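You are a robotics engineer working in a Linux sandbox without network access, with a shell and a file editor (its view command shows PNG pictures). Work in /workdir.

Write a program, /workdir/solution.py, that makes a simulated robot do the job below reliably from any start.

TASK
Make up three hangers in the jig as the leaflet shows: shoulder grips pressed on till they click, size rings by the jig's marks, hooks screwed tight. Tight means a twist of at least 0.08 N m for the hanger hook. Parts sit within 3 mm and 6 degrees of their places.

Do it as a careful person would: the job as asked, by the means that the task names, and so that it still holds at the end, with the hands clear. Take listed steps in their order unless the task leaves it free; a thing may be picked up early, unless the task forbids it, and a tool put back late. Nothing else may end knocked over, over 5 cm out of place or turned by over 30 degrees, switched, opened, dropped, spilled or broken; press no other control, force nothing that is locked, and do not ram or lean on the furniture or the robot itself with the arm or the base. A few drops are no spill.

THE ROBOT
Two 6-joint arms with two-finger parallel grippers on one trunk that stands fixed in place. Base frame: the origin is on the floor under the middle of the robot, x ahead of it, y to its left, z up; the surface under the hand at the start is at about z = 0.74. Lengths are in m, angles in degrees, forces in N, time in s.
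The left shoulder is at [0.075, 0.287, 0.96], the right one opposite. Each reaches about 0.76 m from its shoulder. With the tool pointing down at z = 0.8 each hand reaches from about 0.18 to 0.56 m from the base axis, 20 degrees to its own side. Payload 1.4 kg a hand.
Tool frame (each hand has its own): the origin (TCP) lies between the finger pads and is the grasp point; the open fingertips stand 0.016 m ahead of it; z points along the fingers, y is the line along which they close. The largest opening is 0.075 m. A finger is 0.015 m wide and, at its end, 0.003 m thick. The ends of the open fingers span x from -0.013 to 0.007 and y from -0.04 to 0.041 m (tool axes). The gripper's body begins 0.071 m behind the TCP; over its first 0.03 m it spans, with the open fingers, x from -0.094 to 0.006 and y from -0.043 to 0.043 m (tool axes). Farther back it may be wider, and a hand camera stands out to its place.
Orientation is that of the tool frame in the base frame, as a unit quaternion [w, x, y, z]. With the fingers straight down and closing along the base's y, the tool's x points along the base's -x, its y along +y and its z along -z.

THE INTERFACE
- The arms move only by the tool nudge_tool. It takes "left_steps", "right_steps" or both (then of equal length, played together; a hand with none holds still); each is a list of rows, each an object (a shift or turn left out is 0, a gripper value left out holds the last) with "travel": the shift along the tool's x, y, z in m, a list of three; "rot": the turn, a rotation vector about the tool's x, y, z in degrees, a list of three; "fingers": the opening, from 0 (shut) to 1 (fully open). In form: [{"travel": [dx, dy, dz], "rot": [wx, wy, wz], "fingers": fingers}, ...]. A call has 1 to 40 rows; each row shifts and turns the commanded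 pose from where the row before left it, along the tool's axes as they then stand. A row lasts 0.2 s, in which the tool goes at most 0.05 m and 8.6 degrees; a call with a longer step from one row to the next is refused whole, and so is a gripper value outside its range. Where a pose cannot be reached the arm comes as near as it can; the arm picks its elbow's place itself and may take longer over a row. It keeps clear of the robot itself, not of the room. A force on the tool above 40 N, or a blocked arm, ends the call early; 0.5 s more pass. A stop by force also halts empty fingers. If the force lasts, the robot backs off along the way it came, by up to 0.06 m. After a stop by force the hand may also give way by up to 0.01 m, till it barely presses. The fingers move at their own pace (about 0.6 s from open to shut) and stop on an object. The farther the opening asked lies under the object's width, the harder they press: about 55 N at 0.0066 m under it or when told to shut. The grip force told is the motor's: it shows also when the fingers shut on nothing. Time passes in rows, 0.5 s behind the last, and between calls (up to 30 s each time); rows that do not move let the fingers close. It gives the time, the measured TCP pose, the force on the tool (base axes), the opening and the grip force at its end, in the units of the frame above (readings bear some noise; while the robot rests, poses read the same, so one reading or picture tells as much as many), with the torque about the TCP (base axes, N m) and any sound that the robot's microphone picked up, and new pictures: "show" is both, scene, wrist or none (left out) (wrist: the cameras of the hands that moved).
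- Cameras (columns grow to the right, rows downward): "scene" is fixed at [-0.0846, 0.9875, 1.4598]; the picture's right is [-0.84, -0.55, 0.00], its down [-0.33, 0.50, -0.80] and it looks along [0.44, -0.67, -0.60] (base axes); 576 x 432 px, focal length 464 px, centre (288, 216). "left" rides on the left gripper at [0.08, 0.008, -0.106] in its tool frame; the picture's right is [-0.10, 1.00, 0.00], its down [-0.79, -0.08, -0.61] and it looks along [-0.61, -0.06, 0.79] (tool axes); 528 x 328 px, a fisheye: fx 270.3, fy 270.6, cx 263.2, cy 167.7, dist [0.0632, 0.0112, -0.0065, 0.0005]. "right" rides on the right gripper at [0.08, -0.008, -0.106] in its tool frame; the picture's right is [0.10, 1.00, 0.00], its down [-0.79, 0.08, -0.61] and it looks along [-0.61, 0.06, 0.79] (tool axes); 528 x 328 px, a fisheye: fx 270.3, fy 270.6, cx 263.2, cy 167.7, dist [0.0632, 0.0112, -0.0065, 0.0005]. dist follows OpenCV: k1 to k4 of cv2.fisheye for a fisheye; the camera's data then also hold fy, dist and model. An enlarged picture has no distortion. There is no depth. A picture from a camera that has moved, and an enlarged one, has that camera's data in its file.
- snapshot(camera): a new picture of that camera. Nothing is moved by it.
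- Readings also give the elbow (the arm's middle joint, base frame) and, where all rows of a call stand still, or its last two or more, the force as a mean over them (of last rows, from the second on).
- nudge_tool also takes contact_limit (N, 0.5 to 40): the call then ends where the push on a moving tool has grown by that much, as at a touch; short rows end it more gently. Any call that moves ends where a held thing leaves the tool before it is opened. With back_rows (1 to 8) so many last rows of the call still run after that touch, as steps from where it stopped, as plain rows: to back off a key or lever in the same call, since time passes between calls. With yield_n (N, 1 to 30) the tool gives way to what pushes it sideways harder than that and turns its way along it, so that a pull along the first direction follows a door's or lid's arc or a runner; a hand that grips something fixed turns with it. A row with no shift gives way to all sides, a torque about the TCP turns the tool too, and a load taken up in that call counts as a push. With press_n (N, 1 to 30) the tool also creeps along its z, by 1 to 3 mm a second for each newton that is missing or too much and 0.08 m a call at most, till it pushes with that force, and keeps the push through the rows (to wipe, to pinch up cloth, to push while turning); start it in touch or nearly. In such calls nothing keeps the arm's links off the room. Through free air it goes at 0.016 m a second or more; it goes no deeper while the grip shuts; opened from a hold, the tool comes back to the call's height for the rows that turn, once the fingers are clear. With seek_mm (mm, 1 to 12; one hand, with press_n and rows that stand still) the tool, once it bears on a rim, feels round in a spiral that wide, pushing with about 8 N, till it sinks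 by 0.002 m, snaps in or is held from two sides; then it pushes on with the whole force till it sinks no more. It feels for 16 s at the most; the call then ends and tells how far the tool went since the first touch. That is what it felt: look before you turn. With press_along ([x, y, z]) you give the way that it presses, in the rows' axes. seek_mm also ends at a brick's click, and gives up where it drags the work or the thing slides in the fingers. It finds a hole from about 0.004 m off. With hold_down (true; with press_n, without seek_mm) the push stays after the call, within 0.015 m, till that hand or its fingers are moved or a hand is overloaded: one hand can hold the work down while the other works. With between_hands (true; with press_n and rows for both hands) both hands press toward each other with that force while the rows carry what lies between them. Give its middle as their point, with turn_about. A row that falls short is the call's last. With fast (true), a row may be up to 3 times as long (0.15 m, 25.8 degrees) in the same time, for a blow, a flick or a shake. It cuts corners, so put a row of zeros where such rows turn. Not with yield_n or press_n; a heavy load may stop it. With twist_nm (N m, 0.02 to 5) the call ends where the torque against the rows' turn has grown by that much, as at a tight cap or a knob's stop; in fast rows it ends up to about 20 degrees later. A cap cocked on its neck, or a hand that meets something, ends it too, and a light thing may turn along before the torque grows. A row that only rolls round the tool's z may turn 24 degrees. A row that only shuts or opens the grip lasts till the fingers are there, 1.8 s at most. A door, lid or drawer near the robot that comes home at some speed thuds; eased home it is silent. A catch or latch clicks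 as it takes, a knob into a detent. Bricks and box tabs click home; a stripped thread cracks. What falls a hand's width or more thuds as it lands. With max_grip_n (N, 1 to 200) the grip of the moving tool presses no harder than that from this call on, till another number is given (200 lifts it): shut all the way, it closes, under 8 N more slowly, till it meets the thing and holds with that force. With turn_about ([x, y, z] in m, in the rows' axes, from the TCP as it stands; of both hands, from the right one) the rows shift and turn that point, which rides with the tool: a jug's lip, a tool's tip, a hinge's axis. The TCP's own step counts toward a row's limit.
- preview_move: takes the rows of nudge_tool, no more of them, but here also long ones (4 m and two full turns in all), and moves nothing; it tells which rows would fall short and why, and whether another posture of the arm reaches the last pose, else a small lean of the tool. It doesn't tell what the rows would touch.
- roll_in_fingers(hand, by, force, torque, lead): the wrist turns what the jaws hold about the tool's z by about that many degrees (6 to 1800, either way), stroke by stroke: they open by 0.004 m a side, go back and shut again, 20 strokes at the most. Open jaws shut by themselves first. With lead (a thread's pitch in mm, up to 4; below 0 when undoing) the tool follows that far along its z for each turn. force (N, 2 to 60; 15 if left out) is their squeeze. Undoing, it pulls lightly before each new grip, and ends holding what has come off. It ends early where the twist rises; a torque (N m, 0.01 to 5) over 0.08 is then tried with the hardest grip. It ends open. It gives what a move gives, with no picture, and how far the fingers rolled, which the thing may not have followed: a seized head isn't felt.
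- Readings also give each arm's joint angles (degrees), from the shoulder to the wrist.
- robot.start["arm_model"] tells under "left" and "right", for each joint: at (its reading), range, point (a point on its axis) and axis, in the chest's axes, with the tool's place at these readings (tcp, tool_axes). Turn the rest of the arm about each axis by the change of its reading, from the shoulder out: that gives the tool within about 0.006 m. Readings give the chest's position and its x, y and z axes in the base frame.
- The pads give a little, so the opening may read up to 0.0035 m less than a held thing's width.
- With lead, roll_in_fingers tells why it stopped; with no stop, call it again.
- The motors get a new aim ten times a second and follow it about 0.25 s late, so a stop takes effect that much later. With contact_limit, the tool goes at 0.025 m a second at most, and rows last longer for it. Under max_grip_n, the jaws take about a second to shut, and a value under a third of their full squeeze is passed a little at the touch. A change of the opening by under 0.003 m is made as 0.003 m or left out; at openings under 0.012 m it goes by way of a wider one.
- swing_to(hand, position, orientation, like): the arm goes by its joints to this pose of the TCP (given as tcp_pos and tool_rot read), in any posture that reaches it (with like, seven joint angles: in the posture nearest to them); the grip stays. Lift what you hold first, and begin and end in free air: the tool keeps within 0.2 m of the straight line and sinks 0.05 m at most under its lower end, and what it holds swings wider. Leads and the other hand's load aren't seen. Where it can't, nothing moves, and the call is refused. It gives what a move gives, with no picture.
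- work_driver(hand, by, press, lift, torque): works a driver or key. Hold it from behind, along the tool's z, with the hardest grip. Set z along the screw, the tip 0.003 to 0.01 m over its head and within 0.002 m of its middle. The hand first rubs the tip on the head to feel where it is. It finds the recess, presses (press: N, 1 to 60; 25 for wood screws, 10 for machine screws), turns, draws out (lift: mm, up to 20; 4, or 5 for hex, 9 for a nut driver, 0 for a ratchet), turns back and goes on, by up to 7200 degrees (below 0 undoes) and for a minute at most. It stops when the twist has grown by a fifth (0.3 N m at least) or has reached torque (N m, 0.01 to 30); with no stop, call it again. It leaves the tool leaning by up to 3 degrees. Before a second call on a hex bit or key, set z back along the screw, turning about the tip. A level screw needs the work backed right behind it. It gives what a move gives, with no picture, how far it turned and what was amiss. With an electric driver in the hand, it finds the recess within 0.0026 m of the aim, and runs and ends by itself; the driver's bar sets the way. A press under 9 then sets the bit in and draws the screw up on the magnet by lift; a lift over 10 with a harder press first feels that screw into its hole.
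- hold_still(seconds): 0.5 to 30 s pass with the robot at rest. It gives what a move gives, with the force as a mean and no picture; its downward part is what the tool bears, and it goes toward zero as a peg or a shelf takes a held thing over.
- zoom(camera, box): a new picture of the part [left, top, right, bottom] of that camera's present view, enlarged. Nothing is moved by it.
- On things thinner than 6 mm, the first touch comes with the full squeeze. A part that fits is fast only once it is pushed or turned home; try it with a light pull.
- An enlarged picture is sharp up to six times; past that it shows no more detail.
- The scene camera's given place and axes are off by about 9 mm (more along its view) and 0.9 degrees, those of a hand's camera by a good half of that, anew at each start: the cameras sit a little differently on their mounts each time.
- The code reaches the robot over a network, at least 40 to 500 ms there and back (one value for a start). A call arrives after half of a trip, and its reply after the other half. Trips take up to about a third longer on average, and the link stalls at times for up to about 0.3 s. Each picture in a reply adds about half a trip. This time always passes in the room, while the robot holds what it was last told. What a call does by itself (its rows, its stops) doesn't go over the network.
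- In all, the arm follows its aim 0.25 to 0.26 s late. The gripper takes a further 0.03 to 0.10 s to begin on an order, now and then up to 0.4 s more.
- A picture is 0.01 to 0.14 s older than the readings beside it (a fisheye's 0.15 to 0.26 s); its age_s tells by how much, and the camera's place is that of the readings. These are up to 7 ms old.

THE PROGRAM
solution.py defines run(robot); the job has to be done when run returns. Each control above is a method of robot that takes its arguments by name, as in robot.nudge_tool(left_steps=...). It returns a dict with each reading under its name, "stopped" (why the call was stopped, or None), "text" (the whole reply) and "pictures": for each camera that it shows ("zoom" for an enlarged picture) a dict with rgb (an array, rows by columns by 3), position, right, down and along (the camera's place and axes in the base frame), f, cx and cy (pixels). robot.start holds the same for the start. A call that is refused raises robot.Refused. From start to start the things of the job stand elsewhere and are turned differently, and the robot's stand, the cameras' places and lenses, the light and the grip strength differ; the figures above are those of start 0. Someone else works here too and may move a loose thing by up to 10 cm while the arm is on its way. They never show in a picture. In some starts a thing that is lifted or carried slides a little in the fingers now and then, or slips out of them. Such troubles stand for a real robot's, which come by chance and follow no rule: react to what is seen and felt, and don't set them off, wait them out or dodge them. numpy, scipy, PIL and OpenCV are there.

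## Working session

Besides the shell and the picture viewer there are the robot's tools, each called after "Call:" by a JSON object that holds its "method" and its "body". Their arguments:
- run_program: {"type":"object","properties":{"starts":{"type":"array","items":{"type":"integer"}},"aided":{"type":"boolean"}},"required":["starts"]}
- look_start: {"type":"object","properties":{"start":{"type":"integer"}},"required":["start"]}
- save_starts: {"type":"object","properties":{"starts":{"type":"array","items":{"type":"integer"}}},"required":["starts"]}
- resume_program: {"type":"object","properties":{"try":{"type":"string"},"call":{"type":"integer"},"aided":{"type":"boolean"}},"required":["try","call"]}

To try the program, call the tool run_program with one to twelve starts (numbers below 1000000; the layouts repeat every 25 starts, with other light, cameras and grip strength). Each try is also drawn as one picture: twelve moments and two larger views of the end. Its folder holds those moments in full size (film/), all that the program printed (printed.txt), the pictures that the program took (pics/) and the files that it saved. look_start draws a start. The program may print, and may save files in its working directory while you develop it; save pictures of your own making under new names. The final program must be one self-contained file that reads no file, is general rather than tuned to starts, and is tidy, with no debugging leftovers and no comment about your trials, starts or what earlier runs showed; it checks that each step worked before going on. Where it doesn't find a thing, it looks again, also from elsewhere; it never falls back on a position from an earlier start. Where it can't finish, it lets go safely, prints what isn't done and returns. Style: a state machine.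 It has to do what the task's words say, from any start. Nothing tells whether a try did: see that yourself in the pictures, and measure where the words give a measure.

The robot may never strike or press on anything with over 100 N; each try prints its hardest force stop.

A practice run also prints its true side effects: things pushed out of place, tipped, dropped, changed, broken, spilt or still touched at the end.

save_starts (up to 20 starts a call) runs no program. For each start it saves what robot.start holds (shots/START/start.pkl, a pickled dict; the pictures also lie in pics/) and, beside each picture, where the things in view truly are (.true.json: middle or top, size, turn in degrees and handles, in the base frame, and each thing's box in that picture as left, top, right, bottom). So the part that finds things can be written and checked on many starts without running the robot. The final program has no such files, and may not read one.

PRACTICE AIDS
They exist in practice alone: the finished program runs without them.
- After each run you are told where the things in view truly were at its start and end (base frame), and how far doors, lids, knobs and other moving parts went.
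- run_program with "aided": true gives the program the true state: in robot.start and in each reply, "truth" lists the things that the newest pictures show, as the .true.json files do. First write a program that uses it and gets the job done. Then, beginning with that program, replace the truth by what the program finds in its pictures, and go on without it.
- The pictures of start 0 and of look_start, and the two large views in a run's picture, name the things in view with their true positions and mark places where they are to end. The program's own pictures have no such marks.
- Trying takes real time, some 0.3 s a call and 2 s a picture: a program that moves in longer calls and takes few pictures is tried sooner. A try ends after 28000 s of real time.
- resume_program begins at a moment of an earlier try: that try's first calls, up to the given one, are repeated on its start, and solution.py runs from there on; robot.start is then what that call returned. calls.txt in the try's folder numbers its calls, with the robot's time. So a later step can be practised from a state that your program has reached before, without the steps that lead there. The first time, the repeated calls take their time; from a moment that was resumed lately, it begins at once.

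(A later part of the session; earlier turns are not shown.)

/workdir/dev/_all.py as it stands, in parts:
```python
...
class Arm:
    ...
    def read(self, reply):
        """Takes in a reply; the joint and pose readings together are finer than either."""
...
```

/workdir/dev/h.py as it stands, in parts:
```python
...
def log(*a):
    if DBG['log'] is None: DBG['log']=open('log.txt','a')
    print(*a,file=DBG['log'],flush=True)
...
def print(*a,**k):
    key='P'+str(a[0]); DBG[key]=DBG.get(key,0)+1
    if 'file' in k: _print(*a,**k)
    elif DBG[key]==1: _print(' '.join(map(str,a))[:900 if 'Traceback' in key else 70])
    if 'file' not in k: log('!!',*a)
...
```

View /workdir/m.png

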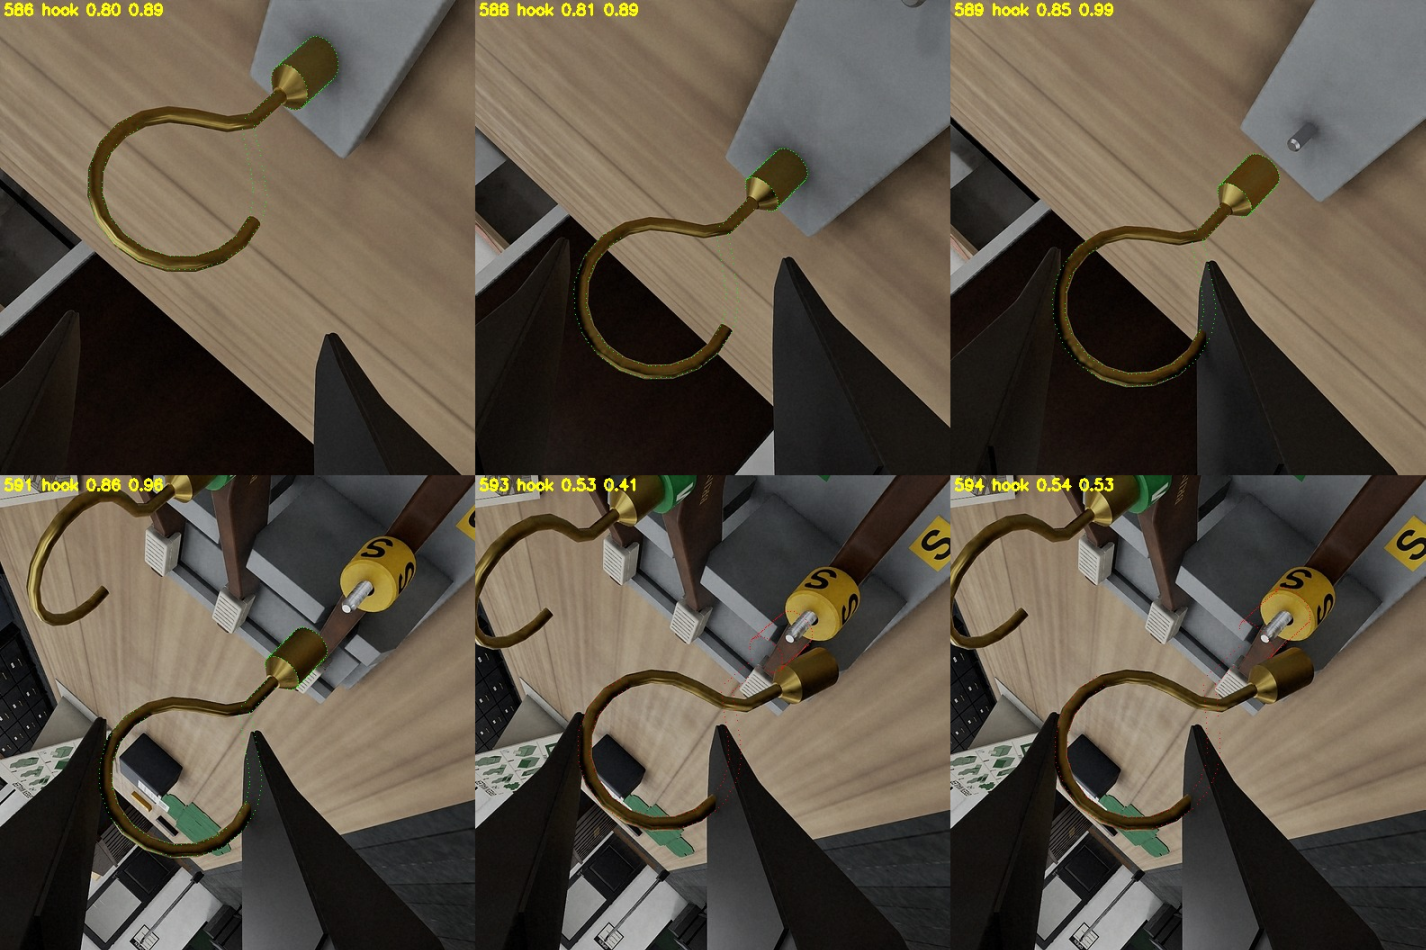

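```bash
cd /workdir && cat > dev/t122.py <<'E'
import glob,re
for f in sorted(glob.glob('/workdir/runs/042_start*/log.txt')+glob.glob('/workdir/runs/036_start*/log.txt')):
    L=open(f).read().split('\n'); out=[]
    for i,l in enumerate(L):
        if re.match('PICK.*hook at',l):
            g=next((x for x in L[i+1:i+8] if x.startswith('  gap')),None); o=re.match(r'  o(\d+) \S+ \w hook (\S+?)/',L[i+1])
            if g and o: out.append(f"o{o[1]} {l.split()[-5][0]}{l.split()[-4]} s{o[2]} g{g.split()[1]}")
    print(f.split('/')[-2],' | '.join(out))
E
python3 dev/t122.py
```

```text
036_start12 o465 lw48 s0.92 g46.5 | o528 lw48 s0.91 g46.5 | o583 lw48 s0.90 g46.5
036_start13 o497 lw48 s0.83 g46.4 | o555 rw48 s0.86 g46.4 | o618 rw48 s0.78 g43.5
036_start14 o593 rw48 s0.83 g46.3 | o652 rw48 s0.92 g46.3 | o711 rw48 s0.79 g45.5
036_start15 
036_start16 o666 lw48 s0.86 g46.2 | o721 rw48 s0.90 g46.2 | o780 rw48 s0.92 g46.2
036_start17 o574 rw48 s0.89 g46.1 | o630 rw48 s0.93 g46.1 | o686 rw48 s0.91 g46.4
036_start18 o575 rw48 s0.90 g46.4 | o634 rw48 s0.92 g46.4 | o689 rw48 s0.90 g46.4
036_start19 
036_start20 o522 rw48 s0.85 g45.4 | o584 rw48 s0.91 g46.4 | o636 rw48 s0.91 g46.4
036_start21 o465 lw48 s0.93 g46.2 | o525 lw48 s0.91 g46.2 | o580 rw48 s0.87 g46.2
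036_start26 o602 rw48 s0.90 g46.2
036_start34 
042_start38 o496 lw48 s0.86 g46.4 | o575 rw48 s0.81 g46.4 | o637 rw48 s0.74 g39.7 | o652 rw48 s0.93 g46.4
042_start39 o418 rw48 s0.85 g46.5 | o472 rw48 s0.90 g46.5 | o531 rw48 s0.90 g46.2
042_start40 o450 lw48 s0.91 g46.5 | o504 rw48 s0.84 g45.1 | o558 rw48 s0.91 g46.2
042_start41 o537 lw48 s0.84 g46.4 | o596 rw48 s0.90 g46.2 | o651 rw48 s0.90 g46.4
042_start42 o455 rw48 s0.86 g46.2 | o510 rw48 s0.93 g46.2 | o573 rw48 s0.92 g46.5
042_start43 
042_start44 o452 lw4 s0.87 g2.9 | o514 rw48 s0.81 g46.4 | o576 rw48 s0.89 g46.1
042_start51 o450 rw48 s0.86 g46.2 | o505 rw48 s0.91 g46.2 | o564 rw48 s0.91 g44.9
042_start52 o451 lw48 s0.82 g46.4 | o513 rw48 s0.92 g46.0 | o522 lw48 s0.87 g44.5 | o585 rw48 s0.88 g45.2
042_start54 o476 rw48 s0.89 g46.3 | o536 rw48 s0.90 g46.4 | o592 rw48 s0.86 g46.3
042_start56 o475 lw48 s0.86 g46.4 | o534 rw48 s0.91 g46.4 | o586 rw48 s0.80 g43.7
042_start59 o485 rw4 s0.84 g2.8 | o494 lw48 s0.86 g46.4 | o553 rw48 s0.85 g46.3 | o615 rw48 s0.90 g46.3
```

```bash
cd /workdir && python3 - <<'E'
import cv2,numpy as np
items=[(42,56,475),(42,56,534),(42,56,586),(42,38,496),(42,38,575),(42,38,637),(42,38,652),(36,13,618),(36,14,711),(42,51,564),(42,52,522),(36,12,465)]
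ims=[]
for r,s,n in items:
    im=cv2.imread(f'runs/{r:03d}_start{s}/o{n+1:03d}.jpg'); im=cv2.resize(im,(380,380),interpolation=cv2.INTER_AREA); cv2.putText(im,f'start {s}',(4,370),0,.6,(255,255,255),2); ims.append(im)
cv2.imwrite('m.png',np.vstack([np.hstack(ims[k:k+4]) for k in (0,4,8)]))
E
```

```text
(no output)
```

View /workdir/m.png

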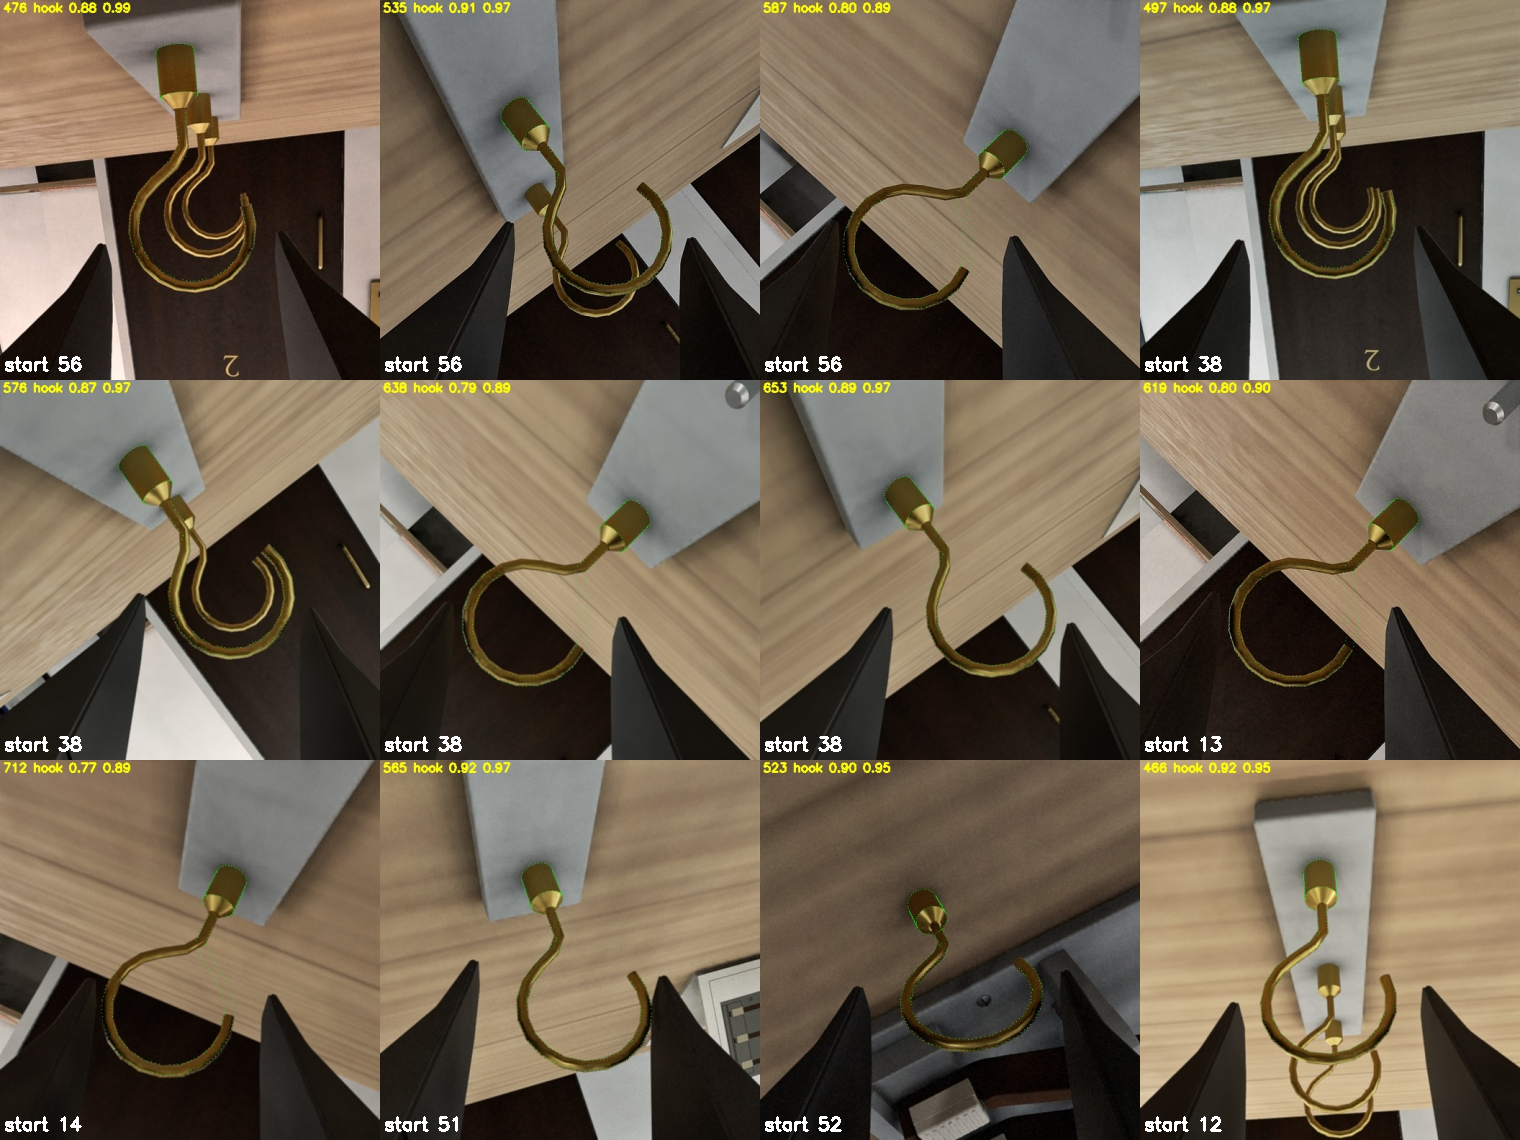

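```bash
cd /workdir && python3 - <<'E'
import glob,re,collections,numpy as np
D=collections.defaultdict(list)
for f in sorted(glob.glob('/workdir/runs/042_start*/log.txt')+glob.glob('/workdir/runs/036_start*/log.txt')):
    L=open(f).read().split('\n')
    for i,l in enumerate(L):
        m=re.match(r'PICK.*\] (\w+) at .* w(\d+) ',l)
        if m:
            g=next((x for x in L[i+1:i+8] if x.startswith('  gap')),None)
            if g: D[m[1],m[2]].append(float(g.split()[1]))
for k,v in sorted(D.items()): print(k,len(v),np.percentile(v,[0,5,50,95,100]).round(1))
E
for s in 38 39 40 41 42 43 44 52 54 56; do echo == $s; awk '/^PICK.*grip/{exit} /^DELIVER/{h=$0} /miss/{m=$0} /depth/{if(h)print substr(h,1,60); h=""; if(m)print m; m=""; print}' runs/042_start$s/log.txt | grep -v "^DELIVER.*far" | awk '/miss/{q=$0; sub(/.* q /,"",q); next} /depth/{printf "%s [q %s] |", $0, q; q=""; next} {printf "\n%s ", $3}' | sed 's/  depth//g; s/\[q \]//g' | cut -c1-330; echo; done; grep -n "JOINT_LOW\|def strain" -A6 src/a_geometry.py | head -40
```

```text
('bar', '24') 1 [23.4 23.4 23.4 23.4 23.4]
('bar', '26') 42 [25.5 25.7 25.9 26.1 26.2]
('bar', '5') 106 [3.1 3.2 3.5 3.6 3.6]
('grip', '20') 36 [19.5 19.5 19.8 19.9 20. ]
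('grip', '32') 100 [30.6 30.7 30.8 31.1 31.3]
('hook', '4') 2 [2.8 2.8 2.8 2.9 2.9]
('hook', '48') 59 [39.7 44.4 46.3 46.5 46.5]
('ring', '20') 68 [17.8 18.  18.3 18.7 18.9]
== 38
 -0.8 0.1 0.2 0.0 0.8 -0.1 [q 11 30 107 -18 100 10] | -0.6 0.4 0.3 0.0 0.3 -0.1  |
244  -0.9 0.1 0.3 -0.0 0.8 -0.1 [q 12 17 125 -22 100 10] | -0.3 0.1 0.4 0.0 0.4 -0.0  |
348  -21.0 -0.7 26.0 -0.8 7.7 -0.2 [q 15 4 144 -31 102 11] | -22.6 -1.8 25.0 -1.6 6.3 -2.4  |
408  -2.3 -1.0 9.5 0.2 -2.2 -1.1 [q 18 7 145 -37 109 13] | 1.2 -0.7 0.9 0.3 -2.8 0.0  | 1.2 -0.6 0.2 -0.0 -0.5 0.3  |

== 39
 -0.5 -0.3 0.0 -0.0 0.4 0.2 [q 13 18 141 -48 99 4] | -0.9 -0.2 0.2 -0.1 0.5 0.1  |
209  -0.3 -0.6 0.2 -0.0 -0.0 0.0 [q 16 1 147 -26 101 8] | -0.4 -0.3 0.4 0.0 0.2 0.0  |
266  -0.6 1.2 2.6 0.6 0.7 0.0 [q 73 63 47 31 157 48] | -0.6 -0.5 0.3 0.0 0.3 0.0  |

== 40
 -0.5 -0.5 0.2 0.0 0.6 0.1 [q 4 23 118 -17 94 4] | -0.4 -0.4 0.3 -0.0 0.4 0.1  |
268  -0.3 0.0 0.0 0.2 0.2 0.0 [q 5 10 136 -23 95 5] | -0.2 -0.2 0.3 0.0 0.1 0.0  |
364  -23.9 -0.5 26.5 0.4 3.8 -0.5 [q 6 -3 155 -31 94 5] |
414  3.5 0.5 0.1 0.0 -3.0 1.1 [q 8 -1 157 -39 98 6] | 1.2 0.2 0.3 -0.0 -1.1 0.5  |

== 41
 -0.1 -0.6 0.2 0.0 0.1 -0.0 [q 4 26 96 29 92 6] | 0.2 -0.6 0.0 0.2 -0.5 0.2  |
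288  -20.5 0.5 26.4 -0.0 2.6 -0.9 [q 6 -0 151 -31 94 4] | -25.7 -0.5 26.7 -0.0 5.9 0.6  |
367  -0.5 0.7 0.1 -0.0 0.7 -0.2 [q 5 3 158 -52 92 3] | -0.7 0.4 0.2 -0.1 0.4 -0.2  |
457  0.1 0.9 0.5 0.1 0.6 0.0 [q 5 9 114 43 99 37] | 0.3 0.2 0.5 0.1 0.1 0.0  |

== 42
 -0.2 0.3 0.3 -0.0 -0.1 0.1 [q 13 16 129 -22 101 8] | 0.1 0.2 0.4 -0.1 0.1 0.3  |
243  -0.0 0.4 -0.1 0.2 -0.5 -0.0 [q 17 2 144 -23 104 10] | 0.0 -0.3 0.4 0.0 0.3 -0.0  |
340  0.2 1.0 2.1 0.5 -0.0 -0.0 [q 72 60 56 24 152 46] | 0.3 0.1 0.3 -0.1 0.1 -0.0  |

== 43
 0.4 -0.1 0.2 -0.0 0.2 0.1 [q 11 13 146 -53 92 2] | 0.3 -0.1 0.3 -0.1 0.3 0.1  |
204  -20.2 -5.9 22.3 -1.5 5.2 -8.3 [q 19 -4 150 -28 107 12] | -23.9 -5.8 22.4 -1.7 6.9 -9.8  | -0.4 0.2 0.2 0.0 0.3 0.1 [q 28 2 147 -28 133 28] | -0.3 0.2 0.3 0.1 0.1 0.0  |
278  -0.4 -0.5 0.2 -0.1 0.1 -0.3 [q 72 61 51 28 153 48] | -0.5 -0.7 0.2 -0.1 0.3 -0.2  |

== 44
 -1.0 -0.7 0.3 -0.1 1.2 0.0 [q 5 21 122 -22 95 2] | -0.6 -0.5 0.3 -0.0 0.3 0.0  |
252  -0.4 0.2 0.2 -0.1 0.2 -0.0 [q 6 8 138 -27 97 2] | -0.4 0.6 0.4 0.0 0.3 -0.0  |
354  0.1 0.0 0.2 0.0 -0.2 -0.0 [q 1 9 119 25 76 -27] | -0.1 -0.1 0.1 -0.1 0.3 0.0  |

== 52
 -0.6 0.6 0.2 -0.0 0.6 0.0 [q -2 24 123 -29 88 -0] | -0.5 0.6 0.2 -0.0 0.2 0.1  |
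252  -0.6 -0.7 0.1 -0.0 0.7 -0.2 [q -3 12 141 -35 88 -1] | -0.6 -0.7 0.2 -0.1 0.6 -0.1  |
342  -0.8 -0.7 0.1 0.0 0.1 -0.1 [q -4 -2 150 -23 87 -1] | -0.7 -0.5 0.3 0.0 0.6 -0.1  |

== 54
 -0.3 -0.7 0.3 -0.0 0.3 -0.1 [q 10 30 91 33 95 11] | 0.0 -0.8 0.2 -0.1 -0.4 -0.1  |
249  -0.3 -0.9 0.2 -0.1 0.3 0.3 [q 17 5 149 -35 105 10] | -0.3 -0.6 0.3 -0.0 -0.0 0.1  |
340  -0.6 -0.4 0.2 0.0 -0.2 -0.1 [q 21 -13 158 -20 108 14] | -0.4 0.1 0.2 0.0 -0.2 -0.0  |

== 56
 -0.8 -0.2 0.2 -0.0 0.7 0.1 [q 12 22 125 -33 101 6] | -0.6 -0.2 0.3 -0.1 0.4 0.1  |
232  -0.7 0.2 0.2 0.0 0.5 -0.1 [q 15 9 136 -25 102 9] | -0.5 0.3 0.3 0.0 0.3 -0.0  |
320  -0.6 -0.1 0.2 0.2 0.1 0.1 [q 18 -5 151 -25 105 11] | -0.5 -0.0 0.2 0.0 0.2 0.1  |

111:JOINT_LOW = np.array([-148, -88, 2, -88, 2, -118.0])
112-JOINT_HIGH = np.array([173, 118, 175, 88, 178, 118.0])
113-SHOULDER_OUT, UPPER_ARM, FOREARM, FOREARM_OFF = 0.02, 0.264, 0.245, 0.06
114-WRIST, HAND, HAND_OFF = 0.07404, 0.16625, 0.044
115-LINK_MASSES = ((1, 1.3, (0, 0, 0.13)), (2, 1.0, (-0.04, 0, 0.12)), (3, 0.45, (0, 0, 0.05)),
116-               (4, 0.4, (0, 0, 0.02)), (5, 0.7, (-0.04, 0, -0.09)))
117-
--
162:def strain(q):
163-    """How awkward a posture is: 0 is easy, infinite is out of reach or at a joint's end."""
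164:    room = np.minimum(q - JOINT_LOW, JOINT_HIGH - q)
165-    room[..., 4] = 0.6 * room[..., 4]
166-    cost = (np.clip(1 - room / 40, 0, 1) ** 2).sum(-1) + (np.maximum(54 - q[..., 2], 0) / 13) ** 2
167-    return np.where((room.min(-1) > 5) & (q[..., 2] > 32), cost, np.inf)
168-
169-
170-def jacobian(q, hand, point=None):
```

```bash
cd /workdir && awk '/^DELIVER call 364/{f=1} f; /^RECOVER/{if(f)exit}' runs/042_start40/log.txt | cut -c1-150;  awk '/^DELIVER call 204/{f=1} f; /^FASTEN/{if(f)exit}' runs/042_start43/log.txt | grep -v " jig " | cut -c1-150 | head -22; sed -n 1,25p runs/042_start40/calls.txt | head -3; grep -E "^(39[5-9]|40[0-5])\b" runs/042_start40/calls.txt | cut -c1-200
```

```text
DELIVER call 364 cpu 70 [the bar of the near hanger] 
  o164 c368 l jig 0.83/524/0.92/1 | 0.1 -0.5 0.5 0.0 0.0 -0.0
  o165 c371 l bar* 0.96/332/0.81/4 | -4.7 -0.2 1.2 -0.2 3.4 -0.7
  o166 c374 l jig 0.85/503/0.84/3 | 0.1 0.7 0.2 -0.0 0.0 0.1
  o167 c375 l bar* 0.96/279/0.84/1 | -1.5 0.1 0.1 -0.1 1.7 0.1
  o168 c378 r jig 0.89/700/0.82/1 | -0.7 0.0 0.6 0.0 -0.0 0.0
  o169 c379 l jig 0.87/509/0.78/1 | 0.0 0.0 0.1 -0.0 -0.0 0.0
  o170 c380 r jig 0.90/700/0.55/0 | -0.0 0.0 0.1 0.0 -0.0 -0.0
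  o171,172 c380 l bar* 0.90/719/0.67/0 | 0.8 0.0 0.0 -0.0 -1.2 0.1
  miss 7.93 -0.44 0.00 0.03 -2.45 -0.02 q 7 -4 150 -19 96 6
  lined 4 -0.31 -0.90 0.00 0.09 -0.24 -0.48
  o173 c385 l jig 0.87/491/0.90/3 | 0.0 -0.7 -0.0 -0.0 0.0 -0.0
  o174 c386 r jig 0.90/700/0.81/1 | -0.3 -0.1 -0.1 -0.0 0.0 0.0
  o175,176 c386 l bar* 0.94/682/0.85/4 | -2.9 -0.1 -0.1 -0.1 2.2 0.9
  miss 2.73 -1.41 0.00 0.11 -2.44 -1.46 q 7 -4 151 -23 96 6
  lined 4 0.57 -0.08 0.00 -0.21 -0.22 -0.17
  o177 c391 l jig 0.89/496/0.93/3 | -0.1 -0.8 -0.1 -0.0 0.1 -0.1
  o178 c392 r jig 0.89/700/0.75/3 | -0.5 -0.1 -0.2 -0.0 0.0 0.0
  o179,180 c392 l bar* 0.87/675/0.69/2 | -2.0 -0.0 -0.0 0.0 1.3 0.5
  miss 2.49 -0.19 0.00 -0.26 -1.55 -0.73 q 7 -4 153 -28 95 5
  lined 2 0.36 0.38 0.00 -0.05 -0.27 0.02
  o181 c395 l jig 0.87/468/0.91/1 | 0.0 -0.5 0.0 -0.0 0.0 0.0
  o182 c396 r jig 0.88/700/0.55/5 | -0.6 -0.1 -0.2 -0.0 0.0 0.0
  o183,184 c396 l bar* 0.91/645/0.73/9 | 4.9 0.1 0.2 0.1 -3.4 -1.4
  miss -4.39 0.49 0.00 -0.16 3.07 1.50 q 6 -3 155 -31 94 5
  o185 c401 l jig 0.90/418/0.91/5 | -0.4 -1.1 -0.5 -0.1 0.1 -0.1
  o186 c402 r jig 0.83/700/0.63/7 | -0.7 -0.1 -0.3 -0.0 0.0 0.1
  o187,188 c402 l bar* 0.93/595/0.78/10 | -5.7 -0.5 -0.2 -0.3 2.4 -1.2
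  depth -23.9 -0.5 26.5 0.4 3.8 -0.5
!! DELIVER: the left arm did not arrive
RECOVER call 405 cpu 78 [the bar of the near hanger] 
DELIVER call 204 cpu 47 [the bar of the middle hanger] 
  o153 c209 l bar* 0.98/268/0.82/0 | 1.0 0.1 0.0 0.0 -0.2 -0.1
  o155 c213 l bar* 0.93/266/0.84/0 | 0.1 -0.2 -0.0 -0.2 0.0 -0.3
  o159,160 c218 l bar* 0.90/627/0.78/0 | 0.1 0.2 0.0 0.1 0.1 0.1
  miss 7.38 -1.47 -0.00 -0.22 -2.14 0.26 q 19 -4 149 -25 107 12
  lined 2 0.10 1.00 -0.00 0.25 -0.50 0.28
  o163,164 c222 l bar* 0.91/667/0.76/0 | -0.1 -0.0 -0.0 0.1 -0.2 0.0
  miss -0.09 0.65 -0.00 0.09 -0.34 0.22 q 19 -4 150 -28 107 12
  o167 c228 l bar* 0.95/266/0.83/23 | -1.6 0.6 -0.1 1.1 0.0 -9.4
  depth -20.2 -5.9 22.3 -1.5 5.2 -8.3
  o170 c234 l bar* 0.92/278/0.83/28 | 0.6 -1.8 -0.3 -0.1 -1.4 -10.4
  depth -23.9 -5.8 22.4 -1.7 6.9 -9.8
  o173,174 c238 l bar* 0.92/672/0.82/22 | -6.4 0.3 0.0 0.1 6.8 0.3
  miss -11.90 -8.82 -0.00 -2.00 -1.61 9.58 q 23 3 148 -33 121 17
  lined 3 -0.15 -0.63 -0.00 0.01 0.42 0.16
  o177,178 c243 l bar* 0.92/607/0.75/0 | 0.3 -0.1 0.1 -0.0 -0.2 -0.0
  miss -0.54 -0.33 -0.00 0.03 0.67 0.25 q 28 2 147 -28 133 28
  o181,182 c249 l bar* 0.88/505/0.60/0 | -0.5 0.2 -0.0 0.1 0.1 0.1
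  depth -0.4 0.2 0.2 0.0 0.3 0.1
  o185,186 c256 l bar 0.89/679/0.54/0 | 0.3 -0.2 0.3 -0.1 -0.1 -0.2
  depth -0.3 0.2 0.3 0.1 0.1 0.0
FASTEN call 256 cpu 64 [the bar of the middle hanger] 
1 0.8 s swing_to
2 4.0 s nudge_tool
3 4.8 s nudge_tool
395 541.5 s zoom
396 541.9 s zoom
397 545.5 s nudge_tool
398 546.3 s nudge_tool
399 548.5 s nudge_tool
400 549.4 s nudge_tool
401 549.5 s zoom
402 549.9 s zoom
403 553.6 s nudge_tool
404 554.4 s nudge_tool
405 556.5 s nudge_tool
```

```bash
cd /workdir && ls && wc -l src/*
```

```text
build.py
dev
m.png
m2.png
pics
runs
shots
solution.py
src
src_old5
src_v1
src_v2
src_v3
start0
tab.py
   188 src/a_geometry.py
   341 src/b_vision.py
   133 src/c_parts.py
    82 src/d_calibration.py
   255 src/e_arm.py
   125 src/f_finding.py
   331 src/g_cell.py
   249 src/h_planning.py
   316 src/i_handling.py
   263 src/j_job.py
     4 src/z_run.py
  2287 total
```

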